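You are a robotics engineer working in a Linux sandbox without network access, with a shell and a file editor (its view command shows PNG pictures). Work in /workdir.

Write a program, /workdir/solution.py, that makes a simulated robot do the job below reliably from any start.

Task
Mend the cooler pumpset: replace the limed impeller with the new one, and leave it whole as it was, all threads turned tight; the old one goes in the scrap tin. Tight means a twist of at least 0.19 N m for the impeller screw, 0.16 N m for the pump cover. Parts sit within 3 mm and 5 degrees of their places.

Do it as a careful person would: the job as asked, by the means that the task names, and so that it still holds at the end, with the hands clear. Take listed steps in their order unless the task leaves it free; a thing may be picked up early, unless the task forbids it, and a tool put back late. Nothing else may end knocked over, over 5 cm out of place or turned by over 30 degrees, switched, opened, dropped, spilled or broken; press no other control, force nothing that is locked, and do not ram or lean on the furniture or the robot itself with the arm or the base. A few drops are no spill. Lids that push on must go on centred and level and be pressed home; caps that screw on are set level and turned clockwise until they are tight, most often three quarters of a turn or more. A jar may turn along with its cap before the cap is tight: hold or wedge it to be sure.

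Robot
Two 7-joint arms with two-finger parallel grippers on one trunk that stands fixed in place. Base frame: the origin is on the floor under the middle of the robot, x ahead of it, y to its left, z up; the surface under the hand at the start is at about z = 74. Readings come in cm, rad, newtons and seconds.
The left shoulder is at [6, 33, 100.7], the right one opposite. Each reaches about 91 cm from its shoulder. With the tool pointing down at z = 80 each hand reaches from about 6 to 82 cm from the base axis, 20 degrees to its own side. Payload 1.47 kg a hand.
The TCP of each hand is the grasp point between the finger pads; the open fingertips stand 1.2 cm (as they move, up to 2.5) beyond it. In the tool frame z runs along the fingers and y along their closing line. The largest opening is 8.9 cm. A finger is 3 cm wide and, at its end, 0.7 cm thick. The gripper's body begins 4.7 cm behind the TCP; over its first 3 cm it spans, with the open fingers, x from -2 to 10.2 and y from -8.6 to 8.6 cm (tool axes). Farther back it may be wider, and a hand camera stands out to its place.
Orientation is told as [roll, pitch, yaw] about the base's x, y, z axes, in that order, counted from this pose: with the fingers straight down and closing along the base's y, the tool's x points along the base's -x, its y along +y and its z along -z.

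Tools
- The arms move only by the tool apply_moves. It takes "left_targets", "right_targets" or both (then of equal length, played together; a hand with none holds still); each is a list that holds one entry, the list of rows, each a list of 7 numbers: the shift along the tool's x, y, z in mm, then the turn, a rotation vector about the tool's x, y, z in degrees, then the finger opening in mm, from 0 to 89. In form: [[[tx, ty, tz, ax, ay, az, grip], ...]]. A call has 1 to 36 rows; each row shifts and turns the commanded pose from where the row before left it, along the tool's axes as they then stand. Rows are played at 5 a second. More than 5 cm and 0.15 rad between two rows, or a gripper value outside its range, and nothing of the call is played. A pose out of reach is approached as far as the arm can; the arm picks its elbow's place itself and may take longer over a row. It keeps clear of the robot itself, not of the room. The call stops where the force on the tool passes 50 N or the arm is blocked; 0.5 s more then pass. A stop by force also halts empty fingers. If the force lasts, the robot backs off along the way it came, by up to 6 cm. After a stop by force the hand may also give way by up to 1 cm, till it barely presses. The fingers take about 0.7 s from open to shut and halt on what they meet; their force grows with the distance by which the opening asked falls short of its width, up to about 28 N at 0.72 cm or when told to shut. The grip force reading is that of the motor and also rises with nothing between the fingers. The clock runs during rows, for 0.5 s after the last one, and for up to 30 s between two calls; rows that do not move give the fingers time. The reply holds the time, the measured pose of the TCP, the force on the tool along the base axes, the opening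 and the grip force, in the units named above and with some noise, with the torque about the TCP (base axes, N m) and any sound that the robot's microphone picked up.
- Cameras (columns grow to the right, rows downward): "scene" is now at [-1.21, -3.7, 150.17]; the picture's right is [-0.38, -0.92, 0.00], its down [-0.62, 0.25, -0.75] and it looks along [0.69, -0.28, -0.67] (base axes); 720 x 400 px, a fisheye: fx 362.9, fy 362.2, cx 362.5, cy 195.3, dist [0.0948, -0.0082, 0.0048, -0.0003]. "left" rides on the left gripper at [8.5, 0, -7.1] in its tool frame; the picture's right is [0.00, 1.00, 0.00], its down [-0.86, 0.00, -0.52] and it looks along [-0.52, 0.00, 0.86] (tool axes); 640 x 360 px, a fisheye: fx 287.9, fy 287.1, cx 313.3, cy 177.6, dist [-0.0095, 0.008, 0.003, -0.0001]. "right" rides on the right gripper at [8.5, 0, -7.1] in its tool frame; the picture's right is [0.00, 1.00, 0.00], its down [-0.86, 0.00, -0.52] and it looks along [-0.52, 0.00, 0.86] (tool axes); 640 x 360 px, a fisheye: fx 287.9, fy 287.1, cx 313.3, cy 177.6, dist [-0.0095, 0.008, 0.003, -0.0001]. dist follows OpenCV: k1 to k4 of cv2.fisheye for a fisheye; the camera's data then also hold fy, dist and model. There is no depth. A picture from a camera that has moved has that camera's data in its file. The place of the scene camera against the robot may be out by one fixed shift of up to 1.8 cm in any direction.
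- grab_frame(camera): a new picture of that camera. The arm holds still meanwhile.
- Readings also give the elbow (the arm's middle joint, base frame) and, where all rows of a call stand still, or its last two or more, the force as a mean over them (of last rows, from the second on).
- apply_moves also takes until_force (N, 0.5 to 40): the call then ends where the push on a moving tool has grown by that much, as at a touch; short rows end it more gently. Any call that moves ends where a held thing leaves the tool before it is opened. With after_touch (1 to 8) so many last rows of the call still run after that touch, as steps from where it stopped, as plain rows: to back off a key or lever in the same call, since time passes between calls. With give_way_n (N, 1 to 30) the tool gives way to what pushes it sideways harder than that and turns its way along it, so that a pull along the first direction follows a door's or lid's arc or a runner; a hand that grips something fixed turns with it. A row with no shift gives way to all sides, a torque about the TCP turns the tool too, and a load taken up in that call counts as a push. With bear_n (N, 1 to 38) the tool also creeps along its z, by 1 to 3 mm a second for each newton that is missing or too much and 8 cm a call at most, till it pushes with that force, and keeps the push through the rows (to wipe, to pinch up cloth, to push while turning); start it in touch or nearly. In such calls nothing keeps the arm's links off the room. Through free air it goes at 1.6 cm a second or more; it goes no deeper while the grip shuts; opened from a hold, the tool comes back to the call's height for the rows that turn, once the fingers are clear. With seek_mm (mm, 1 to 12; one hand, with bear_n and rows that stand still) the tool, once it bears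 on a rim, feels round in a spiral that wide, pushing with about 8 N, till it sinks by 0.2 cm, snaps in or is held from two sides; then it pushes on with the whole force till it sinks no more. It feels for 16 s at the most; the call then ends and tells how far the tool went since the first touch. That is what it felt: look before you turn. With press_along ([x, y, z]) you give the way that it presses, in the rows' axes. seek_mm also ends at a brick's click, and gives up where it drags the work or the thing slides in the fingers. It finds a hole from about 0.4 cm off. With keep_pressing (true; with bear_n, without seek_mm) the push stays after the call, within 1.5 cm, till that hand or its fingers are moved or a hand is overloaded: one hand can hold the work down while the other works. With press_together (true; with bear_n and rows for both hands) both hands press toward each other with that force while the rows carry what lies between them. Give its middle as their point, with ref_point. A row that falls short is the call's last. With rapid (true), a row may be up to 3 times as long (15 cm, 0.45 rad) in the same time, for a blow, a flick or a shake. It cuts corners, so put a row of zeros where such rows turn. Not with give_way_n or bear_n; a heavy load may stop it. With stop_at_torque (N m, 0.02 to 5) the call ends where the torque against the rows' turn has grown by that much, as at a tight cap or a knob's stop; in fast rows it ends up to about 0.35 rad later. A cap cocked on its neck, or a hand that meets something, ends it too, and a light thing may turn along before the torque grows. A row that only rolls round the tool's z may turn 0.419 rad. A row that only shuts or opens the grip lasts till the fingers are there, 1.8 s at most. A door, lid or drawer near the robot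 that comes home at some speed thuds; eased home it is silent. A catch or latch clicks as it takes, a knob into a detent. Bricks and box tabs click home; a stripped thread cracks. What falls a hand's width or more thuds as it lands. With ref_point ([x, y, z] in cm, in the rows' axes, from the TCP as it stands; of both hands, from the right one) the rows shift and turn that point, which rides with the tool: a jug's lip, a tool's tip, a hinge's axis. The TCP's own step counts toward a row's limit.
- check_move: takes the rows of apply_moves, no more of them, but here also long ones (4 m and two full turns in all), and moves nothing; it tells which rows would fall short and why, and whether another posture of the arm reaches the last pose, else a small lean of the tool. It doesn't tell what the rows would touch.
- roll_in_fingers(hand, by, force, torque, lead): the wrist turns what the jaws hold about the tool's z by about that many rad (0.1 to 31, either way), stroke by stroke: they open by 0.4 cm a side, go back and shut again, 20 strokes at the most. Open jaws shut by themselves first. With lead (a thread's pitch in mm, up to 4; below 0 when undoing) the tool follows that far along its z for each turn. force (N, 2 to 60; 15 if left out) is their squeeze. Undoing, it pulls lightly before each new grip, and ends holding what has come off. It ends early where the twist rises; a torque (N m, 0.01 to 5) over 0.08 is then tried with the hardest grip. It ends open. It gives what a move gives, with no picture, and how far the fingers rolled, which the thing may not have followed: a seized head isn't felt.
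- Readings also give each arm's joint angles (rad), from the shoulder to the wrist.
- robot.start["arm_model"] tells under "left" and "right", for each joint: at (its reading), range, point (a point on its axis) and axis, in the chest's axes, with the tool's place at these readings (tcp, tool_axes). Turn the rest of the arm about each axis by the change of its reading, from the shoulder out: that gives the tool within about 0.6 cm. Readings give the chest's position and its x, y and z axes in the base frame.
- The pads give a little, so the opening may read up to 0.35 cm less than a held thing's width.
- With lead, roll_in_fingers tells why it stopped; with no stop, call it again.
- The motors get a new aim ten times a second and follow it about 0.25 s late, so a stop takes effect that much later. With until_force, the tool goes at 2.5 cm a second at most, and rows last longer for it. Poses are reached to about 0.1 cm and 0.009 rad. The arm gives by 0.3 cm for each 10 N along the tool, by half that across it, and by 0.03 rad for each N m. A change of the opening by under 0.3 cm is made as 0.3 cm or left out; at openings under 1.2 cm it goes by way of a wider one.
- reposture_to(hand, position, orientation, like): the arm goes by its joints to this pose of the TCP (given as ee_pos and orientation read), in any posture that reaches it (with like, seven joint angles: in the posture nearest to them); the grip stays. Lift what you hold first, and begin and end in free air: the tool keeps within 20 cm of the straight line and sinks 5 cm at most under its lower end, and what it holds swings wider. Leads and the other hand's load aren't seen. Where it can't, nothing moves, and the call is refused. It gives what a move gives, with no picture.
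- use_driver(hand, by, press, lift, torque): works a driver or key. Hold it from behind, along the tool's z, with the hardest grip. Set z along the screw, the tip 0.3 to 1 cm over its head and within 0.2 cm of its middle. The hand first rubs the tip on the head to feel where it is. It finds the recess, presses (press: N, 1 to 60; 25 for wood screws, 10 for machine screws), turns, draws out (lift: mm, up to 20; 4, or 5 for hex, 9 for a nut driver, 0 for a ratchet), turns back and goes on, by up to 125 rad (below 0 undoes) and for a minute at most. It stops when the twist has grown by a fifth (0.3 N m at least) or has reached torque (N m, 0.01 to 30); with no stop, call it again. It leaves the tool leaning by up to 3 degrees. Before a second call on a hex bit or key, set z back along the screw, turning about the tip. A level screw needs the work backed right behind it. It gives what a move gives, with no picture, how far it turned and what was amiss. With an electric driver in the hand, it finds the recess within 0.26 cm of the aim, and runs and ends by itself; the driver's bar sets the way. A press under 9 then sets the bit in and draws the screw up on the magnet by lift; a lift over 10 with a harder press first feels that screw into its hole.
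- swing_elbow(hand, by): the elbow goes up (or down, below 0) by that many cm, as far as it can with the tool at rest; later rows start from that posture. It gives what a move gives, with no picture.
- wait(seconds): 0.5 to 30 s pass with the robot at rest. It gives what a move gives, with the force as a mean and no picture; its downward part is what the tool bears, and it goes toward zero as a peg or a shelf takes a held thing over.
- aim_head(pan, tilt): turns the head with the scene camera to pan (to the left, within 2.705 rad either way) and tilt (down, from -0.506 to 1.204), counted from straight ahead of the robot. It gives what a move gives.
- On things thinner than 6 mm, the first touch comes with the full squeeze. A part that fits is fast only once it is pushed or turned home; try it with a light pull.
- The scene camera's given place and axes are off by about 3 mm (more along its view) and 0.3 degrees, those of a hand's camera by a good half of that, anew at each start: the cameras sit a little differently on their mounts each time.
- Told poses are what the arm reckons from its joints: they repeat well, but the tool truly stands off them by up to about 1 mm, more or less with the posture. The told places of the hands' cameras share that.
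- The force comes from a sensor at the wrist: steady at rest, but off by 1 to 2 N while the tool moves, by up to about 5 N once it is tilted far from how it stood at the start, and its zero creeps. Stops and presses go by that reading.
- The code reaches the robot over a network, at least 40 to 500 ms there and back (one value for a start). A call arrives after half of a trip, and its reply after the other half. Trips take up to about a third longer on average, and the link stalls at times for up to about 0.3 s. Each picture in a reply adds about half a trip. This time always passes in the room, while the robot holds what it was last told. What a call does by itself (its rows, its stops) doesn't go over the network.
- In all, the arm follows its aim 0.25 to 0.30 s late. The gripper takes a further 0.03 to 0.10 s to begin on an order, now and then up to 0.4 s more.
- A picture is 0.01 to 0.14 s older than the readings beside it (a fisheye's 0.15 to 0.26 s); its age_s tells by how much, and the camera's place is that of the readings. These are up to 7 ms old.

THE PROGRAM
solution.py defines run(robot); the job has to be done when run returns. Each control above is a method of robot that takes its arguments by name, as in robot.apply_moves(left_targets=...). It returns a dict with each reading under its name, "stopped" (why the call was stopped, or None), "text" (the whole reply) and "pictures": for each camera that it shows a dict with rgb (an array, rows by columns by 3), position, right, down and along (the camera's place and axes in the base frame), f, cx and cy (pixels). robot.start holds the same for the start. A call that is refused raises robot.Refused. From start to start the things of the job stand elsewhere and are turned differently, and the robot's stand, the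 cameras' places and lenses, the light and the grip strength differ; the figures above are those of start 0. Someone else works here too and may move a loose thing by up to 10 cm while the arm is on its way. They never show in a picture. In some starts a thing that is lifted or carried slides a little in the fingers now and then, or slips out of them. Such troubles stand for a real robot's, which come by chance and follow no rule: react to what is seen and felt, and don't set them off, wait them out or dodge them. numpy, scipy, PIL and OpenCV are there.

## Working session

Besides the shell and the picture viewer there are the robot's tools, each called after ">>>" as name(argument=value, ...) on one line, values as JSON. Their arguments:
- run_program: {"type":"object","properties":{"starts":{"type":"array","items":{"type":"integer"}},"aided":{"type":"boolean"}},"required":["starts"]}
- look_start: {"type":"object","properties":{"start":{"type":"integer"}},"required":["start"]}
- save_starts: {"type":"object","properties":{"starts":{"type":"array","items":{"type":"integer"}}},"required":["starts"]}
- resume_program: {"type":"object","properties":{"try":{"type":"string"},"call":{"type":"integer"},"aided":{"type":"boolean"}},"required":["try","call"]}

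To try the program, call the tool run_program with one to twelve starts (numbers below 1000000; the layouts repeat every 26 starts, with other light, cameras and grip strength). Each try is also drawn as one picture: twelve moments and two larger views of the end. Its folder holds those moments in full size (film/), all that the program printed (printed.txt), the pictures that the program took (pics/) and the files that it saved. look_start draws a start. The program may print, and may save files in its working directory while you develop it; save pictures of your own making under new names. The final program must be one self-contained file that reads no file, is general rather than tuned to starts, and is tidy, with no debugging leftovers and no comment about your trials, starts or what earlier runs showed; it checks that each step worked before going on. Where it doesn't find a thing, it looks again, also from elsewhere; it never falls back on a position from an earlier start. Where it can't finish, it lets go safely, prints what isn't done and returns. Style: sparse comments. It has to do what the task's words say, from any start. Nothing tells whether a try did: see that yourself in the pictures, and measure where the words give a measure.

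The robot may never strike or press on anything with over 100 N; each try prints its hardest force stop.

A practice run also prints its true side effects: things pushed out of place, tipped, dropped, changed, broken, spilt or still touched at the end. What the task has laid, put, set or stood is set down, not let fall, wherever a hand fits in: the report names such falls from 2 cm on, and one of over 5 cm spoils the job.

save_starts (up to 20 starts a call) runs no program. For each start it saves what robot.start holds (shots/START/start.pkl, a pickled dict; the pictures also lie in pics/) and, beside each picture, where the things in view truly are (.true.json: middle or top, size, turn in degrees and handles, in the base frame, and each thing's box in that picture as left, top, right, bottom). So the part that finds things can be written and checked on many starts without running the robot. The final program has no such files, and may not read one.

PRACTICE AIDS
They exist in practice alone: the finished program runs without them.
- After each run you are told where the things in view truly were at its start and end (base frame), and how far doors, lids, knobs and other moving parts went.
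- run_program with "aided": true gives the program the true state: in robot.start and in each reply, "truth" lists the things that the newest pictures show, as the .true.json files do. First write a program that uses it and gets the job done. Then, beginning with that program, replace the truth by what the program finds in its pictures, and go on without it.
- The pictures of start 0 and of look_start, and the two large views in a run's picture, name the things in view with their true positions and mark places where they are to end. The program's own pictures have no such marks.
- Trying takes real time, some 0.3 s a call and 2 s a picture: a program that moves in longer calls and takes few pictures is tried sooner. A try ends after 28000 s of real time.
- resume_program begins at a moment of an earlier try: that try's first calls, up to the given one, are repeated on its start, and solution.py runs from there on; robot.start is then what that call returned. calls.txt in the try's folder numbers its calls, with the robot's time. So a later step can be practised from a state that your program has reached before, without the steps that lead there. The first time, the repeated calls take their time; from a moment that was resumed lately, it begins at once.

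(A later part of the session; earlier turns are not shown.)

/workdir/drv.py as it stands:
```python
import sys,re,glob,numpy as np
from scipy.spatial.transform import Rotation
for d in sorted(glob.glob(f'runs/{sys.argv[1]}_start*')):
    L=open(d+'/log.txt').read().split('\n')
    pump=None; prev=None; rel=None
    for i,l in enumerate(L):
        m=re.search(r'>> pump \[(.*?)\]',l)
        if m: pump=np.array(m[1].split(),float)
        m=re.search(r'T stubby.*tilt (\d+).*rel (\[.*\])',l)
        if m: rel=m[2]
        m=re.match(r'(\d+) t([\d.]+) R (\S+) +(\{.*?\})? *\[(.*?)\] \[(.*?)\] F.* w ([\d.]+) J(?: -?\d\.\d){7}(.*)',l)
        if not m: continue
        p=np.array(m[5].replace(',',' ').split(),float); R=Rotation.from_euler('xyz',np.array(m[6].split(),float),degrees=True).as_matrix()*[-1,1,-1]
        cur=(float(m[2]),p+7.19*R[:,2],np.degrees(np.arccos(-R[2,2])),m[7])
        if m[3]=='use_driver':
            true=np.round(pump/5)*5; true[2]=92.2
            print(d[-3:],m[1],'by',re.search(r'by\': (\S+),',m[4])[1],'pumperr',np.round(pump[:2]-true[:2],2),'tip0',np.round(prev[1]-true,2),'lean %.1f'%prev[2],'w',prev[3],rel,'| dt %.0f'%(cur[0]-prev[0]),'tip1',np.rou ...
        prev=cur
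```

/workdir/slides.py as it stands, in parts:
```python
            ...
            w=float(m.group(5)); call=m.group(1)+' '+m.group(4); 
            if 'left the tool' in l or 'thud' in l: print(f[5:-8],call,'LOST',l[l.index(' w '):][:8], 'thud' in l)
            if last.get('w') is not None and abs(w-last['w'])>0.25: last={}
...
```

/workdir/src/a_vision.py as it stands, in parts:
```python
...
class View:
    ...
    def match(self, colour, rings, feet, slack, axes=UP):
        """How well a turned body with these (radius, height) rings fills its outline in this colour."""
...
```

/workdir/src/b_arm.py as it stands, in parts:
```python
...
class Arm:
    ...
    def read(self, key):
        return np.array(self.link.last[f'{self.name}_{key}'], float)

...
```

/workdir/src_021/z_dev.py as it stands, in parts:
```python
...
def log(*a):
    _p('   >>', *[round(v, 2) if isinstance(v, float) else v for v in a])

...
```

>>> run_program(starts=[290,296,302,316,322,328,287,286,295,303,310,292], aided=true)

```text
start 290: the program ran to its end; ended at 759 s after 263 calls; force stops 1, the hardest at 50 N; side effects: none; picture: runs/022_start290/film.png
truly, at the start (base frame, cm): new impeller middle [51.9, 1.9, 75.4], turned 11.0 degrees; pump cover middle [65.0, 5.0, 90.6], turned -90.0 degrees; pump strainer middle [65.0, 5.0, 91.3], turned -90.0 degrees; kpump scrap top [67.1, 35.5, 74.4], turned -121.0 degrees
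truly, at the end (base frame, cm): new impeller middle [51.9, 1.9, 75.4], turned 11.0 degrees; impeller screw middle [54.5, -13.2, 74.5], turned -130.0 degrees; pump cover middle [33.8, -9.6, 75.9], turned -99.0 degrees; pump strainer middle [32.1, 15.5, 77.5], turned 108.0 degrees; limed impeller middle [55.8, 13.5, 75.4], turned -152.0 degrees; kpump scrap top [67.1, 35.5, 74.4], turned -121.0 degrees; stubby screwdriver middle [69.0, -21.7, 79.5], turned 95.0 degrees; scrap tin middle [67.1, 35.5, 75.6], turned -121.0 degrees
IndexError: list index out of range

start 296: the program ran to its end; ended at 106 s after 44 calls; force stops 0; side effects: kpump strainer is still touched; picture: runs/022_start296/film.png
truly, at the start (base frame, cm): new impeller middle [53.4, -7.5, 75.4], turned -167.0 degrees; pump cover middle [65.0, 5.0, 90.6], turned -90.0 degrees; pump strainer middle [65.0, 5.0, 91.3], turned -90.0 degrees; kpump scrap top [59.4, 36.2, 74.4], turned -113.0 degrees
truly, at the end (base frame, cm): new impeller middle [53.6, -8.7, 75.4], turned -174.0 degrees; impeller screw middle [65.0, 5.0, 91.4], turned -90.0 degrees; pump cover middle [65.0, 5.0, 90.6], turned -90.0 degrees; pump strainer middle [36.5, -10.6, 83.6], turned 119.0 degrees; limed impeller middle [65.0, 5.0, 90.3], turned -90.0 degrees; kpump scrap top [59.5, 36.3, 74.4], turned -112.0 degrees; stubby screwdriver middle [69.0, -21.6, 79.5], turned 90.0 degrees
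stuck in remove_cover
GONE strainer

start 302: the program ran to its end; ended at 211 s after 81 calls; force stops 0; side effects: kpump cover is still touched; picture: runs/022_start302/film.png
truly, at the start (base frame, cm): new impeller middle [47.0, -6.5, 75.4], turned 101.0 degrees; pump cover middle [65.0, 5.0, 90.6], turned -90.0 degrees; pump strainer middle [65.0, 5.0, 91.3], turned -90.0 degrees; kpump scrap top [63.0, 30.2, 74.4], turned -121.0 degrees
truly, at the end (base frame, cm): new impeller middle [32.8, -13.2, 75.4], turned 129.0 degrees; impeller screw middle [65.0, 5.0, 91.4], turned -90.0 degrees; pump cover middle [54.8, 16.3, 85.0], turned -106.0 degrees; pump strainer middle [36.5, 9.3, 77.8], turned -115.0 degrees; limed impeller middle [65.0, 5.0, 90.3], turned -90.0 degrees; kpump scrap top [63.0, 30.2, 74.4], turned -121.0 degrees; scrap tin middle [63.0, 30.2, 75.6], turned -121.0 degrees; stubby screwdriver middle [69.0, -21.6, 79.5], turned 90.0 degrees; leaflet middle [94.5, 27.7, 87.3], turned -78.0 degrees
stuck in remove_cover

start 316: the program ran to its end; ended at 740 s after 280 calls; force stops 0; side effects: none; picture: runs/022_start316/film.png
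truly, at the start (base frame, cm): new impeller middle [51.9, 1.9, 75.4], turned 11.0 degrees; pump cover middle [65.0, 5.0, 90.6], turned -90.0 degrees; pump strainer middle [65.0, 5.0, 91.3], turned -90.0 degrees; kpump scrap top [67.1, 35.5, 74.4], turned -121.0 degrees
truly, at the end (base frame, cm): new impeller middle [51.9, 1.9, 75.4], turned 11.0 degrees; impeller screw middle [61.9, -30.8, 74.8], turned -158.0 degrees; pump cover middle [33.9, 12.1, 75.9], turned -156.0 degrees; pump strainer middle [36.1, -10.1, 77.8], turned 166.0 degrees; limed impeller middle [46.0, 49.8, 75.4], turned -174.0 degrees; kpump scrap top [67.1, 35.5, 74.4], turned -121.0 degrees; stubby screwdriver middle [69.0, -21.6, 79.5], turned 92.0 degrees; scrap tin middle [67.1, 35.5, 75.6], turned -121.0 degrees; oil can middle [101.0, -37.0, 83.3], turned 70.0 degrees

start 322: the program ran to its end; ended at 680 s after 237 calls; force stops 0; side effects: none; picture: runs/022_start322/film.png
truly, at the start (base frame, cm): new impeller middle [53.4, -7.5, 75.4], turned -167.0 degrees; pump cover middle [65.0, 5.0, 90.6], turned -90.0 degrees; pump strainer middle [65.0, 5.0, 91.3], turned -90.0 degrees; kpump scrap top [59.4, 36.2, 74.4], turned -113.0 degrees; scrap tin middle [59.4, 36.2, 75.6], turned -113.0 degrees
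truly, at the end (base frame, cm): new impeller middle [53.4, -7.5, 75.4], turned -167.0 degrees; impeller screw middle [56.9, 16.2, 74.8], turned 28.0 degrees; pump cover middle [46.7, 5.9, 75.9], turned -165.0 degrees; pump strainer middle [34.0, -12.0, 77.8], turned 2.0 degrees; limed impeller middle [49.6, 3.3, 75.4], turned 135.0 degrees; kpump scrap top [59.4, 36.2, 74.4], turned -113.0 degrees; scrap tin middle [59.4, 36.2, 75.6], turned -113.0 degrees; leaflet middle [89.0, 26.4, 87.3], turned -93.0 degrees; stubby screwdriver middle [69.0, -21.6, 79.5], turned 91.0 degrees

start 328: the program ran to its end; ended at 307 s after 217 calls; force stops 0; side effects: kpump strainer is still touched; picture: runs/022_start328/film.png
truly, at the start (base frame, cm): new impeller middle [46.9, -6.5, 75.4], turned 101.0 degrees; pump cover middle [65.0, 5.0, 90.6], turned -90.0 degrees; pump strainer middle [65.0, 5.0, 91.3], turned -90.0 degrees; kpump scrap top [63.0, 30.2, 74.4], turned -121.0 degrees
truly, at the end (base frame, cm): new impeller middle [46.9, -6.5, 75.4], turned 101.0 degrees; impeller screw middle [65.0, 5.0, 91.4], turned -90.0 degrees; pump cover middle [65.0, 5.0, 90.6], turned -90.0 degrees; pump strainer middle [18.7, -20.7, 76.5], turned -168.0 degrees; kpump scrap top [63.1, 30.5, 74.4], turned -121.0 degrees; scrap tin middle [63.1, 30.5, 75.6], turned -121.0 degrees; stubby screwdriver middle [69.0, -21.6, 79.5], turned 90.0 degrees
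stuck in remove_cover
GONE strainer

start 287: the program ran to its end; ended at 844 s after 277 calls; force stops 0; side effects: none; picture: runs/022_start287/film.png
truly, at the start (base frame, cm): new impeller middle [47.8, -23.1, 75.4], turned 95.0 degrees; pump cover middle [65.0, -10.0, 90.6], turned -90.0 degrees; pump strainer middle [65.0, -10.0, 91.3], turned -90.0 degrees; kpump scrap top [60.7, 18.5, 74.4], turned -53.0 degrees; scrap tin middle [60.7, 18.5, 75.6], turned -53.0 degrees
truly, at the end (base frame, cm): 
IndexError: list index out of range

start 286: the program ran to its end; ended at 533 s after 188 calls; force stops 0; side effects: kpump worn is still touched; picture: runs/022_start286/film.png
truly, at the start (base frame, cm): new impeller middle [43.8, -19.0, 75.4], turned -116.0 degrees; pump cover middle [65.0, -5.0, 90.6], turned -90.0 degrees; pump strainer middle [65.0, -5.0, 91.3], turned -90.0 degrees; kpump scrap top [58.8, 13.2, 74.4], turned -75.0 degrees; scrap tin middle [58.8, 13.2, 75.6], turned -75.0 degrees
truly, at the end (base frame, cm): 
stuck in screw
GONE limed impeller

start 295: the program ran to its end; ended at 669 s after 274 calls; force stops 0; side effects: none; picture: runs/022_start295/film.png
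truly, at the start (base frame, cm): new impeller middle [53.0, -20.1, 75.4], turned -168.0 degrees; pump cover middle [65.0, 0.0, 90.6], turned -90.0 degrees; pump strainer middle [65.0, 0.0, 91.3], turned -90.0 degrees; kpump scrap top [74.1, 22.3, 74.4], turned -123.0 degrees
truly, at the end (base frame, cm): new impeller middle [53.0, -20.1, 75.4], turned -168.0 degrees; impeller screw middle [57.0, -1.2, 74.8], turned -99.0 degrees; pump cover middle [58.0, -43.1, 75.9], turned -102.0 degrees; pump strainer middle [40.0, 4.0, 77.8], turned 52.0 degrees; limed impeller middle [44.5, 10.3, 75.4], turned 154.0 degrees; kpump scrap top [74.1, 22.3, 74.4], turned -123.0 degrees; stubby screwdriver middle [69.0, -26.6, 79.5], turned 87.0 degrees; scrap tin middle [74.1, 22.3, 75.6], turned -123.0 degrees

start 303: the program ran to its end; ended at 497 s after 181 calls; force stops 0; side effects: kpump worn is still touched; picture: runs/022_start303/film.png
truly, at the start (base frame, cm): new impeller middle [57.2, -18.2, 75.4], turned -148.0 degrees; pump cover middle [70.0, -15.0, 90.6], turned -90.0 degrees; pump strainer middle [70.0, -15.0, 91.3], turned -90.0 degrees; kpump scrap top [73.9, 15.6, 74.4], turned -99.0 degrees
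truly, at the end (base frame, cm): new impeller middle [57.2, -18.1, 75.4], turned -149.0 degrees; impeller screw middle [59.6, -30.8, 74.8], turned 73.0 degrees; pump cover middle [53.8, -48.5, 75.9], turned 167.0 degrees; pump strainer middle [48.0, 0.0, 77.8], turned 120.0 degrees; limed impeller middle [37.4, 21.1, 80.3], turned -57.0 degrees; kpump scrap top [73.9, 15.6, 74.4], turned -99.0 degrees; scrap tin middle [73.9, 15.6, 75.6], turned -99.0 degrees
stuck in screw
GONE limed impeller

start 310: the program ran to its end; ended at 905 s after 360 calls; force stops 3, the hardest at 50 N; side effects: kpump worn was dropped, not set down; picture: runs/022_start310/film.png
truly, at the start (base frame, cm): new impeller middle [38.5, -13.6, 75.4], turned 10.0 degrees; pump cover middle [65.0, 0.0, 90.6], turned -90.0 degrees; pump strainer middle [65.0, 0.0, 91.3], turned -90.0 degrees; kpump scrap top [69.0, 19.2, 74.4], turned -57.0 degrees
truly, at the end (base frame, cm): new impeller middle [38.5, -13.6, 75.4], turned 10.0 degrees; impeller screw middle [57.3, -9.2, 74.9], turned -2.0 degrees; pump cover middle [55.4, -44.0, 75.9], turned 170.0 degrees; pump strainer middle [39.9, 6.1, 77.8], turned -132.0 degrees; limed impeller middle [62.2, -27.6, 75.4], turned 31.0 degrees; kpump scrap top [69.0, 19.2, 74.4], turned -57.0 degrees; stubby screwdriver middle [69.0, -26.6, 79.5], turned 93.0 degrees; scrap tin middle [69.0, 19.2, 75.6], turned -57.0 degrees

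start 292: the program ran to its end; ended at 589 s after 219 calls; force stops 0; side effects: none; picture: runs/022_start292/film.png
truly, at the start (base frame, cm): new impeller middle [60.6, -24.5, 75.4], turned 86.0 degrees; pump cover middle [65.0, -10.0, 90.6], turned -90.0 degrees; pump strainer middle [65.0, -10.0, 91.3], turned -90.0 degrees; kpump scrap top [57.6, 23.6, 74.4], turned -113.0 degrees
truly, at the end (base frame, cm): new impeller middle [60.6, -24.5, 75.4], turned 86.0 degrees; impeller screw middle [56.5, -0.4, 74.5], turned 0.0 degrees; pump cover middle [50.0, -10.0, 75.9], turned 0.0 degrees; pump strainer middle [35.1, 1.0, 77.8], turned 53.0 degrees; limed impeller middle [54.6, -8.3, 75.4], turned 143.0 degrees; kpump scrap top [57.6, 23.6, 74.4], turned -113.0 degrees; scrap tin middle [57.6, 23.6, 75.6], turned -113.0 degrees; stubby screwdriver middle [68.9, -36.6, 79.5], turned 95.0 degrees; leaflet middle [92.4, 20.7, 87.3], turned -102.0 degrees
```

```bash
cd /workdir && cat > ev.py <<'EOF'
import sys,re
# events of a run: python3 ev.py 022_start290 [from-text] [max]
L=open(f'runs/{sys.argv[1]}/log.txt').read().split('\n'); n=0; out=[]; T={}
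names={'strainer':'pump strainer','cover':'pump cover','limed':'limed impeller','new':'new impeller','screw':'impeller screw','screwdriver':'stubby screwdriver'}
on=len(sys.argv)<3 or sys.argv[2]=='-'; last=None
for l in L:
    if not on and sys.argv[2] in l: on=True
    m=re.match(r'(\d+) ',l)
    if m: n=int(m[1])
    m=re.match(r'\s+T (.*?) (\[.*?\]) tilt (\S+)',l)
    if m: T[m[1]]=m[2].replace(',','')+'t'+m[3]
    if not on: continue
    if 'passed its limit' in l or 'left the tool' in l: out.append(f'{n}:'+('FORCE' if 'limit' in l else 'LEFT'))
    m=re.match(r'\s+>> (\w+) (.*)',l)
    if not m: continue
    k,r=m[1],re.sub(r'\s+',' ',m[2]).replace('[ ','[').replace(' ]',']')
    r=re.sub(r'(\.\d)\d+',r'\1',r) if k!='find' else r
    if k in('STEP','DROP','GONE','TROUBLE','hole'): s=f'{k} {r[:70]}'
    elif k=='find':
        w=r.split()[0]; v=re.findall(r'\[.*?\]|None',r); ax=v[2]
        import numpy as np
        t='' if ax=='None' else 't%d'%np.degrees(np.arccos(float(ax[1:-1].split()[2])))
        s='find%s %s%s s%s (T%s)'%('O' if v[0]=='None' else '',re.sub(r'(\.\d)\d+',r'\1',v[1]),t,r.split()[-1],T.get(names[w]))
    elif k=='across':
        s='across '+re.sub(r'Pose\(p=array\((.*?)\), yaw=np.float64\((.*?)\), tilt=array\((.*?)\)\)',r'y\2 tl\3',r.split(' ',2 if 'impeller' in r else 1)[-1]).replace(',','')
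    elif k=='put': s='put '+r.split('[')[1]
    else: continue
    if s!=last: out.append(f'{n}:{s}')
    last=s
print('\n'.join(out[:int(sys.argv[3]) if len(sys.argv)>3 else 999]))
EOF
for s in 296 302 328; do echo == $s; python3 ev.py 022_start$s "DROP" 22; done; python3 drv.py 022 2>/dev/null | sed 's/  */ /g' | cut -c1-190
```

```text
== 296
23:DROP strainer
30:find [55.4 -4.2 78.6]t78 s0.42 (T[54.0 -4.0 77.5]t90)
36:find [50.1 -5.1 77.4]t90 s0.76 (T[54.0 -4.0 77.5]t90)
36:across 90.1 12.0 y194.5 tl[1.2 -4.8 0.] 95.1
41:TROUBLE the left arm did not get where it should
44:GONE strainer
== 302
23:DROP strainer
30:find None s0.0 (T[48.7 -27.5 77.5]t90)
37:findO [52.1 -26.0 77.4]t90 s0.75 (T[48.7 -27.5 77.5]t90)
46:find [52.0 -25.8 77.4]t90 s0.8 (T[48.7 -27.5 77.5]t90)
46:across 90.0 3.4 y-334.4 tl[-2.1 4.5 0.] 95.0
52:put 36. 10. 74.] 0.0
59:find [36.4 9.2 74.0]t0 s0.7 (T[36.5 9.3 77.8]t0)
59:STEP remove_cover
78:TROUBLE the left arm did not get where it should
== 328
23:DROP strainer
30:find None s0.0 (T[18.7 -20.7 76.5]t122)
37:findO [72.0 13.5 99.9]t165 s0.18 (T[18.7 -20.7 76.5]t122)
43:findO [71.7 10.7 100.4]t149 s0.17 (T[18.7 -20.7 76.5]t122)
49:findO [70.8 15.4 98.3]t129 s0.2 (T[18.7 -20.7 76.5]t122)
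55:findO [72.3 15.0 98.6]t126 s0.18 (T[18.7 -20.7 76.5]t122)
61:findO [70.9 9.6 100.9]t151 s0.18 (T[18.7 -20.7 76.5]t122)
67:findO [67.9 16.7 97.2]t108 s0.2 (T[18.7 -20.7 76.5]t122)
73:findO [74.9 12.4 98.6]t120 s0.18 (T[18.7 -20.7 76.5]t122)
73:TROUBLE the strainer is not to be found
79:findO [74.5 13.3 98.8]t120 s0.19 (T[18.7 -20.7 76.5]t121)
85:findO [67.9 16.8 97.1]t108 s0.19 (T[18.7 -20.7 76.5]t121)
91:findO [72.7 12.9 99.8]t160 s0.2 (T[18.7 -20.7 76.5]t121)
97:findO [72.0 10.7 100.3]t149 s0.18 (T[18.7 -20.7 76.5]t121)
103:findO [70.7 15.4 98.3]t124 s0.19 (T[18.7 -20.7 76.5]t121)
109:findO [72.3 12.5 100.1]t163 s0.2 (T[18.7 -20.7 76.5]t121)
115:findO [70.8 9.6 100.8]t150 s0.19 (T[18.7 -20.7 76.5]t121)
121:findO [70.7 15.5 98.2]t126 s0.19 (T[18.7 -20.7 76.5]t121)
121:TROUBLE the strainer is not to be found
127:findO [72.1 13.5 99.9]t165 s0.17 (T[18.7 -20.7 76.5]t121)
133:findO [74.4 13.3 98.9]t122 s0.19 (T[18.7 -20.7 76.5]t121)
139:findO [70.9 15.5 98.2]t125 s0.19 (T[18.7 -20.7 76.5]t121)
286 129 by -2.44 pumperr [0. 0.03] tip0 [0.02 0.03 0.69] lean 0.2 w 3.12 [ 0.11 -0.32 2.4 ] | dt 28 tip1 [-0.15 -0.06 -0.1 ] lean 1.2 turned: -2.426
287 131 by -2.44 pumperr [-0.02 0.02] tip0 [0.03 0.01 0.6 ] lean 0.1 w 3.12 [-0.12 -0.32 2.45] | dt 69 tip1 [-0.17 0.07 -0.05] lean 1.4 turned: -2.426
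290 116 by -2.44 pumperr [-0.02 0.03] tip0 [-0.2 -0.13 1.39] lean 6.0 w 3.07 [ 0.1 -0.41 2.42] | dt 63 tip1 [-0.48 -0.41 0.11] lean 4.1 the bit has found no recess turned: 0.0 
290 120 by -2.44 pumperr [-0.02 0.03] tip0 [-0.23 -0.06 0.57] lean 6.2 w 3.07 [ 0.07 -0.34 2.41] | dt 22 tip1 [-0.47 -0.69 -0.3 ] lean 7.5 turned: -2.426
290 124 by -2.44 pumperr [-0.02 0.03] tip0 [-0.09 -0. 0.61] lean 5.9 w 3.07 [ 0.09 -0.35 2.35] | dt 35 tip1 [-0.02 -0.15 -0.06] lean 5.1 turned: -2.409
292 85 by -2.44 pumperr [-0.01 0.01] tip0 [-0.02 0.04 0.69] lean 0.1 w 3.12 [-0.16 -0.32 2.38] | dt 27 tip1 [ 0.06 0.1 -0.18] lean 0.8 hardest press of base, trunk or arm so far: 56 N stops 
295 145 by -2.44 pumperr [0. 0.01] tip0 [ 0. -0.08 0.67] lean 2.1 w 3.12 [ 0.14 -0.35 2.45] | dt 26 tip1 [-0.17 -0.1 -0.08] lean 1.2 turned: -2.426
303 100 by -2.44 pumperr [0.01 0.07] tip0 [0.1 0.1 0.79] lean 0.7 w 3.12 [-0.14 -0.33 2.45] | dt 36 tip1 [ 0.33 0.64 -0.17] lean 1.7 turned: -2.426
303 104 by -2.44 pumperr [0.01 0.07] tip0 [-0.16 0.05 0.68] lean 0.2 w 3.12 [-0.17 -0.34 2.46] | dt 23 tip1 [-0.01 0.2 0.04] lean 2.3 turned: -2.426
310 129 by -2.44 pumperr [-0.01 0.01] tip0 [0.01 0.02 0.55] lean 2.0 w 3.08 [-0.14 -0.34 2.44] | dt 34 tip1 [-0.13 -0.07 -0.08] lean 1.6 turned: -2.426
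316 137 by -2.44 pumperr [-0.09 -0.09] tip0 [-0.12 -0.1 0.72] lean 6.2 w 3.12 [ 0.05 -0.32 2.36] | dt 30 tip1 [-0.2 0.05 -0.08] lean 5.6 turned: -2.426
322 101 by -2.44 pumperr [-0.03 -0.06] tip0 [-0. -0.07 0.7 ] lean 6.1 w 3.12 [ 0.08 -0.22 2.32] | dt 32 tip1 [-0.09 -0.14 -0.11] lean 4.0 turned: -2.426
```

```bash
cd /workdir && ls && wc -l src/*.py && cat src/a_vision.py
```

```text
colstat.py
dbg.py
drv.py
ev.py
geo.py
joint.py
lg.py
lib0.py
main1.py
mk.sh
mock.py
mont.py
pics
runs
shots
slides.py
solution.py
src
src_019
src_020
src_021
start0
summ.py
tv.py
tv2.py
tv3.py
tv4.py
v
  223 src/a_vision.py
  227 src/b_arm.py
  190 src/c_bench.py
  227 src/d_hands.py
  337 src/e_job.py
   84 src/t_tumble.py
   53 src/z_dev.py
 1341 total
"""Replace the impeller of the cooler pumpset. Lengths are in cm, angles in degrees."""
from contextlib import suppress
from dataclasses import dataclass, field, replace
from itertools import product

import cv2
import numpy as np
from scipy.spatial.transform import Rotation

TABLE = 74.0
UP = np.array([0.0, 0.0, 1.0])
BENCH = ((28.0, 84.0), (-58.0, 58.0))


class Trouble(Exception):
    pass


def unit(v):
    return v / (np.linalg.norm(v, axis=-1, keepdims=True) + 1e-9)


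def apart(a, b):
    return float(np.hypot(a[0] - b[0], a[1] - b[1]))


def heading(angle):
    return np.array([np.cos(np.radians(angle)), np.sin(np.radians(angle)), 0.0])


def ramp(v, zero, one):
    return np.clip((v - zero) / (one - zero), 0, 1)


class View:
    """A fisheye picture with its colours taken relative to the grey bench."""

    def __init__(self, picture, hidden=()):
        self.cam = picture
        self.eye = np.array(picture['position'], float)
        self.axes = np.array([picture['right'], picture['down'], picture['along']], float)
        rgb = cv2.GaussianBlur(np.asarray(picture['rgb'], np.float32), (0, 0), 0.8)
        rows, cols = rgb.shape[:2]
        v, u = np.mgrid[:rows, :cols]
        seen = np.uint8(np.hypot(u - picture['cx'], v - picture['cy']) < 1.07 * picture['f'])
        for points in hidden:
            cv2.fillConvexPoly(seen, cv2.convexHull(np.int32(self.project(points))), 0)
        self.seen = np.float32(seen)
        bench = grid(BENCH, 2.0, TABLE)
        tones = self.sample(rgb, bench)[self.sample(self.seen, bench) > 0.9]
        if len(tones) < 20:
            tones = rgb[seen > 0]
        level = tones.sum(1)
        self.rgb = rgb / np.median(tones[level >= 0.5 * np.percentile(level, 75)], 0)
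        self.masks = {}

    def project(self, points):
        x, y, z = np.moveaxis((points - self.eye) @ self.axes.T, -1, 0)
        r = np.hypot(x, y) + 1e-9
        t = np.arctan2(r, z)
        d = t * np.polyval([*self.cam['dist'][::-1], 1.0], np.minimum(t * t, 2.5)) / r
        return np.stack([self.cam['cx'] + self.cam['f'] * d * x, self.cam['cy'] + self.cam['fy'] * d * y], -1)

    def sample(self, image, points):
        uv = np.float32(self.project(points)).reshape(-1, 2)
        padded = np.resize(uv, (len(uv) // 512 + 1, 512, 2))
        values = cv2.remap(image, padded, None, cv2.INTER_LINEAR).reshape(-1, *image.shape[2:])
        return values[:len(uv)].reshape(*points.shape[:-1], *image.shape[2:])

    def blur(self, points):
        return np.linalg.norm(self.eye - points.mean(0)) / self.cam['f']

    def mask(self, colour):
        if colour not in self.masks:
            r, g, b = np.moveaxis(self.rgb + 0.02, -1, 0)
            rg, gb, rb = (r - g) / (r + g), (g - b) / (g + b), (r - b) / (r + b)
            level = (r + g + b) / 3
            terms = {
                'blue': [(rb, -0.12, -0.28), (gb, -0.04, -0.12)],
                'orange': [(rg, 0.17, 0.25), (gb, 0.17, 0.3)],
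                'red': [(rg, 0.18, 0.3), (gb, 0.24, 0.14)],
                'yellow': [(gb, 0.2, 0.3), (rg, 0.13, 0.09), (rg, -0.08, -0.02), (g, 0.4, 0.6)],
                'black': [(level, 0.58, 0.42), (abs(rb), 0.25, 0.15), (abs(rg), 0.2, 0.1)],
                'beige': [(rb, 0.035, 0.075), (rb, 0.32, 0.24), (rg, 0.14, 0.09)],
            }[colour]
            self.masks[colour] = np.float32(np.min([ramp(*term) for term in terms], 0))
        return self.masks[colour]

    def match(self, colour, rings, feet, slack, axes=UP):
        """How well a turned body with these (radius, height) rings fills its outline in this colour."""
        radii, heights = np.array(rings, float).T
        feet, axes = feet[:, None], np.broadcast_to(axes, feet.shape)[:, None]
        middle = feet + heights.mean() * axes
        sight = unit(middle - self.eye)
        across = unit(np.cross(sight, axes + 1e-4))
        angle = (np.arange(20)[:, None] + 0.5) * np.pi / 10
        normal = np.cos(angle) * across + np.sin(angle) * np.cross(across, sight)
        along = np.sum(normal * axes, -1, keepdims=True)
        radial = normal - along * axes
        ring = np.argmax(heights * along + radii * np.linalg.norm(radial, axis=-1, keepdims=True), -1)[..., None]
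        edge = feet + heights[ring] * axes + radii[ring] * unit(radial)
        points = np.stack([edge - slack * normal, 0.55 * edge + 0.45 * middle, edge + slack * normal])
        seen = self.sample(self.seen, points).min(0)
        inner, core, outer = self.sample(self.mask(colour), points)
        return np.sum(seen * (0.6 * inner + 0.4 * core - outer), 1) / np.maximum(seen.sum(1), 13)


def grid(area, step, z):
    x, y = np.meshgrid(*(np.arange(low, high + step / 2, step) for low, high in area))
    return np.stack([x.ravel(), y.ravel(), np.full(x.size, z)], -1)


def around(point, radius):
    return [(c - radius, c + radius) for c in point[:2]]


def cube(area, step, low, high):
    return np.vstack([grid(area, step, z) for z in np.arange(low, high, step)])


@dataclass(eq=False)
class Part:
    """A turned body. Its heights count from its foot, that of its seat on the pump from the bench."""
    name: str
    outline: list  # convex, as rings of radius and height
    looks: list  # colours, each with the rings that it fills
    middle: float = 0.0  # where it is gripped when it lies on its side
    width: float = 0.0  # between the fingers, when it is gripped from above
    grip: float = 0.0  # height of the TCP then
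    seat: float = 0.0
    entry: float = 0.0  # how far it slides onto the pump
    rest: float = 0.0  # how much of that is thread
    thread: float = 0.0
    least: float = 0.45  # the score from which it counts as found
    state: str = 'laid'  # or 'fitted', 'held', 'riding', 'lost', 'scrapped'
    at: np.ndarray = None

    def __post_init__(self):
        self.radius, self.height = map(float, np.max(self.outline, 0))
        widening, rise = np.diff(self.outline, axis=0).T
        self.rests = np.append([0, 180], np.degrees(np.arctan2(rise, widening)))

    def sink(self, upright):
        """How far the part reaches below its foot, by the upward component of its axis."""
        radii, heights = np.array(self.outline).T
        upright = np.clip(upright, -1, 1)[..., None]
        return np.max(radii * np.sqrt(1 - upright ** 2) - heights * upright, -1)

    def lose(self, near, why):
        self.state, self.at = 'lost', near
        return Trouble(why)

    def fit(self, views, area, z):
        """The best place for the upright part in the area, and its score."""
        step = 0.25 * self.radius
        for slack in (1.1 * step, 0.6 * step, 0.4 * step):
            feet = grid(area, step, z)
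            slack = max(slack, *(view.blur(feet) for view in views))
            scores = np.sort([view.match(*self.looks[0], feet, slack) for view in views], 0)[-2:].mean(0)
            best = feet[np.argmax(scores)]
            area, step = around(best, step), step / 4
        return best, float(scores.max())

    def locate(self, views, points, count):
        """Foot, axis and score of the part in any attitude about one of the points, as the best views show it."""
        colour, rings = self.looks[0]
        hits = np.sort([view.sample(view.mask(colour) * view.seen, points) for view in views], 0)[-2]
        if hits.max(initial=0) < 0.5:
            return None, None, 0.0
        random, height = np.random.default_rng(0), np.mean(rings, 0)[1]
        tilts, bearings = np.radians(random.choice(self.rests, 8000)), random.uniform(0, 2 * np.pi, 8000)
        poses = np.column_stack([random.choice(points[hits >= 0.5], 8000), np.sin(tilts) * np.cos(bearings),
                                 np.sin(tilts) * np.sin(bearings), np.cos(tilts)])
        blur = max(view.blur(poses[:, :3]) for view in views)
        for spread in (0.4, 0.3, 0.2, 0.14, 0.1, 0.06, 0.03, 0.0):
            poses[:, 3:] = axes = unit(poses[:, 3:])
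            aloft = poses[:, 2] - height * axes[:, 2] - self.sink(axes[:, 2]) - TABLE
            poses[:, 2] -= aloft * (aloft < 0.9)
            feet = poses[:, :3] - height * axes
            slack = max((0.06 + 0.5 * spread) * self.radius, blur)
            each = [np.mean([view.match(*look, feet, slack, axes) for look in self.looks], 0) for view in views]
            tipped = abs(np.degrees(np.arccos(axes[:, 2:])) - self.rests).min(1)
            scores = np.sort(each, 0)[-count:].mean(0) * np.where(aloft < 0.9, 1 - np.minimum(tipped, 10) / 150, 0.9)
            best = np.argsort(-scores)[:80]
            scatter = random.normal(size=(80, 30, 6)) * spread * np.repeat([0.5 * self.radius, 0.6], 3)
            poses = np.vstack([poses[best], *(poses[best, None] + scatter)])
        return feet[best[0]], axes[best[0]], float(scores[best[0]])


def make_parts():
    cage = [(3.45, 0.0), (3.45, 6.0), (1.4, 7.6)]
    cap = [(2.8, 0.0), (2.8, 2.0), (1.5, 3.8)]
    vanes = [(1.85, 0.0), (1.85, 0.3), (0.92, 2.8)]
    bolt = [(0.2, 0.0), (0.8, 1.12), (0.44, 1.6)]
    handle = [('yellow', [(1.7, 8.4), (1.2, 9.2)]), ('black', [(1.2, 5.0), (1.65, 6.6), (1.7, 8.2)]),
              ('yellow', [(1.4, 4.25), (1.3, 4.9)])]
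    return (
        Part('strainer', cage, [('blue', cage)], middle=3.5, width=2.8, grip=8.65, seat=13.5, entry=4.0,
             state='fitted'),
        Part('cover', cap, [('black', cap)], middle=1.4, width=5.56, grip=2.7, seat=14.7, entry=2.0,
             rest=0.6, thread=0.3, state='fitted'),
        Part('limed impeller', vanes, [('beige', vanes)], middle=1.0, width=1.87, grip=4.15, seat=14.9, entry=3.1,
             state='fitted'),
        Part('new impeller', vanes, [('orange', vanes)], middle=1.0, width=1.82, grip=4.15, seat=14.9, entry=3.1),
        Part('screw', bolt, [], middle=1.15, width=0.88, grip=3.68, seat=16.6, entry=1.4,
             rest=0.5, thread=0.08, state='fitted'),
        Part('screwdriver', [(0.2, 0.0), (1.7, 8.4), (1.2, 9.35)], handle, middle=7.0, width=3.25, grip=7.19, entry=4.5,
             least=0.28),
        Part('scrap tin', [(7.0, 0.0), (8.0, 3.2)], [('red', [(5.8, 0.0), (6.2, 3.2)])]),
    )


def tip_reach(opening):
    return float(np.interp(opening, [0, 1.5, 3.0, 6.0, 8.9], [2.44, 2.51, 2.5, 2.12, 1.22]))


def finger_hulls(opening):
    """Point sets in the tool frame whose hulls cover the fingers and their links."""
    tip, half = tip_reach(opening), opening / 2
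    finger = [(half - 0.2, tip + 0.2), (half + 1.0, tip + 0.2), (half - 0.2, tip - 6.5), (half + 2.2, tip - 6.5)]
    link = [(half, tip - 5.0), (half + 3.2, tip - 5.0), (half + 4.2, tip - 8.0), (0.5, -7.0)]
    return [np.array([(x, side * y, z) for x in (-1.7, 1.7) for y, z in outline])
            for side in (-1, 1) for outline in (finger, link)]
```

```bash
cd /workdir && cat src/b_arm.py
```

```text
@dataclass
class Pose:
    """TCP place, turn about the vertical (not wrapped) and a level rotation vector that tilts the tool."""
    p: np.ndarray
    yaw: float
    tilt: np.ndarray = field(default_factory=lambda: np.zeros(3))

    @property
    def axes(self):
        turn = Rotation.from_rotvec(self.tilt, degrees=True) * Rotation.from_euler('z', self.yaw, degrees=True)
        return turn.as_matrix() * [-1, 1, -1]

    def beyond(self, length):
        return self.p + length * self.axes[:, 2]

    def placing(self, offset, point):
        """The same attitude, with the point at that offset in the tool frame."""
        return replace(self, p=point - self.axes @ offset)

    def raised(self, height):
        return replace(self, p=self.p + height * UP)

    def toward(self, other, share):
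        return Pose(*(a + share * (b - a) for a, b in zip(vars(self).values(), vars(other).values())))

    def share(self, goal, now):
        """How much of the way to the goal lies behind the third pose."""
        way, gone = (np.append(pose.p - self.p, 0.05 * (pose.yaw - self.yaw)) for pose in (goal, now))
        return gone @ way / (way @ way + 1e-9)

    def to_base(self, points):
        return points @ self.axes.T + self.p


def pitched(yaw, pitch):
    """An attitude with the fingers closing level and the hand leaning toward its camera's side."""
    return Pose(np.zeros(3), yaw, -pitch * heading(yaw + 90))


@dataclass
class Load:
    part: Part
    foot: np.ndarray  # in the tool frame
    slant: float  # of the part's axis against the hand's, toward the camera
    yaw: float  # of the hand when it took the part

    def balls(self):
        axis, side = np.array([np.sin(np.radians(self.slant)), 0, -np.cos(np.radians(self.slant))]), np.eye(3)[1]
        spokes = [side, -side, np.cross(axis, side), np.cross(side, axis)]
        return np.array([(*(self.foot + h * axis + r * spoke), 0) for r, h in self.part.outline for spoke in spokes])


def hand_balls(opening):
    """Balls in the tool frame that cover the hand, as rows of x, y, z, radius; the first eight are the fingers."""
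    half = opening / 2
    finger = [(-0.8, half + 0.3, 1.8, 0.7), (0.8, half + 0.3, 1.8, 0.7), (0, half + 0.7, -1.0, 1.6),
              (0, half + 1.9, -4.5, 2.2), (0, 2.5, -10.0, 4.0)]
    return np.array([(x, side * y, z, r) for x, y, z, r in finger for side in (-1, 1)]
                    + [(0, 0, -16, 4.8), (0, 0, -24, 6.5), (8.5, 0, -7.0, 2.6), (5, 0, -10, 2.2)])


class Link:
    """The robot, with its latest readings."""

    def __init__(self, robot):
        self.robot, self.last = robot, robot.start

    def call(self, name, **arguments):
        try:
            reply = getattr(self.robot, name)(**arguments)
        except self.robot.Refused as refusal:
            raise Trouble(f'{name} was refused: {refusal}')
        if 'left_ee_pos' in reply:
            self.last = reply
        return reply

    def picture(self, camera):
        return self.call('grab_frame', camera=camera)['pictures'][camera]


class Arm:
    REACH = 64.4

    def __init__(self, link, name):
        self.link, self.name = link, name
        self.side = 1 if name == 'left' else -1
        self.shoulder = np.array([6.0, 33.0 * self.side, 100.7])
        self.opening = min(self.width, 8.9)
        self.load, self.parked = None, False
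        self.resync()

    def read(self, key):
        return np.array(self.link.last[f'{self.name}_{key}'], float)

    @property
    def width(self):
        return float(self.read('grip_width'))

    @property
    def z(self):
        return float(self.read('ee_pos')[2])

    @property
    def hang(self):
        return float(np.linalg.norm(self.load.foot)) if self.load else 2.5

    @property
    def pose(self):
        p = self.read('ee_pos')
        turn = Rotation.from_euler('xyz', self.read('orientation'))
        axis = turn.apply(UP)
        tilt = unit(np.cross(UP, axis)) * np.degrees(np.arctan2(np.hypot(*axis[:2]), axis[2]))
        yaw = (Rotation.from_rotvec(-tilt, degrees=True) * turn).as_rotvec(degrees=True)[2]
        rough = self.bearing(p) + self.side * np.degrees(self.read('joint angles')[6] + np.pi)
        return Pose(p, yaw + 360 * round((rough - yaw) / 360), tilt)

    def resync(self):
        self.aim, self.readings = self.pose, 1

    def bearing(self, p):
        return float(np.degrees(np.arctan2(p[1] - self.shoulder[1], p[0] - self.shoulder[0])))

    def yaws(self, p):
        """The lowest and highest yaw that the last joint allows at this place."""
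        return sorted(self.bearing(p) + self.side * spin for spin in (30, 330))

    def stretch(self, pose):
        """Distance from the shoulder to the wrist."""
        flange, axis = pose.beyond(-24.7), pose.axes[:, 2]
        back = self.shoulder - flange
        return float(np.linalg.norm(back - 7.6 * unit(back - axis * (back @ axis))))

    def within_reach(self, pose, reach=REACH):
        """The pose, leaned about the lowest point of hand and load as far as the reach demands."""
        outward = heading(self.bearing(pose.p) - 90)
        for lean in np.arange(0, 50, 0.5):
            leaned = replace(pose, tilt=pose.tilt + lean * outward).placing(self.hang * UP, pose.beyond(self.hang))
            if self.stretch(leaned) <= reach:
                return leaned
        raise Trouble(f'a place is out of reach of the {self.name} arm')

    def rows_between(self, a, b, step, roll):
        rolls = np.array_equal(a.tilt, b.tilt) and np.linalg.norm(b.p - a.p) < 0.3
        turn = abs(b.yaw - a.yaw) / roll if rolls else (abs(b.yaw - a.yaw) + np.linalg.norm(b.tilt - a.tilt)) / 8.0
        count = int(np.ceil(max(np.linalg.norm(b.p - a.p) / step, turn, 1)))
        poses = [a.toward(b, i / count) for i in range(count + 1)]
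        rows = []
        for first, second in zip(poses, poses[1:]):
            turn = Rotation.from_matrix(first.axes.T @ second.axes).as_rotvec(degrees=True)
            shift = 10 * (second.p - first.p) @ first.axes
            rows.append([float(v) for v in (*shift, *turn * [not rolls, not rolls, 1], 10 * self.opening)])
        return rows

    def go(self, *moves, step=4.0, roll=23.5, empty=False, **options):
        """Plays poses, finger openings and pauses (None); returns whether a stop that was asked for ended them."""
        start, rows = self.aim, []
        for move in moves:
            if isinstance(move, float):
                self.opening = move
                if move > 0:
                    self.load = None
            goal = move if isinstance(move, Pose) else self.aim
            rows += self.rows_between(self.aim, goal, step, roll)
            self.aim = goal
        for first in range(0, len(rows), 36):
            reply = self.link.call('apply_moves', **{f'{self.name}_targets': [rows[first:first + 36]]}, **options)
            if reply['stopped'] or 'out of reach' in reply['text']:
                self.aim = start.toward(self.aim, start.share(self.aim, self.pose))
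                break
        self.follow('bear_n' in options)
        self.check_load()
        if 'out of reach' in reply['text'] or reply['stopped'] and not options and not empty:
            self.resync()
            raise Trouble(f'the {self.name} arm did not get where it should')
        return bool(reply['stopped'])

    def follow(self, lost):
        """Draws the reckoned aim toward the readings, which scatter about it by the joints' friction."""
        pose = self.pose
        pushed = np.linalg.norm(self.read('force')) > 2.0
        if lost or np.linalg.norm(pose.p - self.aim.p) > (4.0 if pushed else 0.6):
            self.resync()
        elif not pushed and abs(pose.yaw - self.aim.yaw) < 2.0:
            self.readings += 1
            self.aim = self.aim.toward(pose, max(1 / self.readings, 0.15))

    def check_load(self):
        if self.load and self.width < 0.4 * self.load.part.width:
            part, self.load = self.load.part, None
            raise part.lose(np.append(self.pose.p[:2], TABLE + 2), f'the {part.name} slipped out of the fingers')

    def holds(self, width):
        return abs(self.width - width) < 0.25

    def release(self, *moves):
        self.go(min(self.width + 1.6, 8.9), *moves, step=2.0)

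    def lower(self, goal, force=3.0, step=0.15, past=0.0, short=0.2):
        """Goes down till it is at the goal or meets something; returns how far above the goal it ended."""
        for _ in range(4):
            before = self.z
            met = self.go(goal.raised(-past), step=step, until_force=force)
            if not met or self.z < goal.p[2] + short or self.z > before - 0.06:
                break
        return self.z - goal.p[2]

    @property
    def twisted(self):
        joints = self.read('joint angles')
        return abs(joints[0]) > 2.2 or abs(joints[2]) > 1.6

    def unwind(self, pose):
        """Goes to the pose by the joints, with the elbow in the arm's upright plane."""
        bearing, out = self.bearing(pose.p), (apart(pose.p, self.shoulder) - 47) / 17
        like = [np.radians(-self.side * bearing), 0.8 * out, 0, 1.7 - 0.7 * out, 0, 1.4,
                np.radians(self.side * (pose.yaw - bearing) - 180)]
        orientation = Rotation.from_matrix(pose.axes * [-1, 1, -1]).as_euler('xyz')
        self.link.call('reposture_to', hand=self.name, position=pose.p.tolist(),
                       orientation=orientation.tolist(), like=[float(v) for v in like])
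        self.resync()

    def view(self):
        pose = self.pose
        hidden = [pose.to_base(points) for points in finger_hulls(self.width)]
        return View(self.link.picture(self.name), hidden)
```

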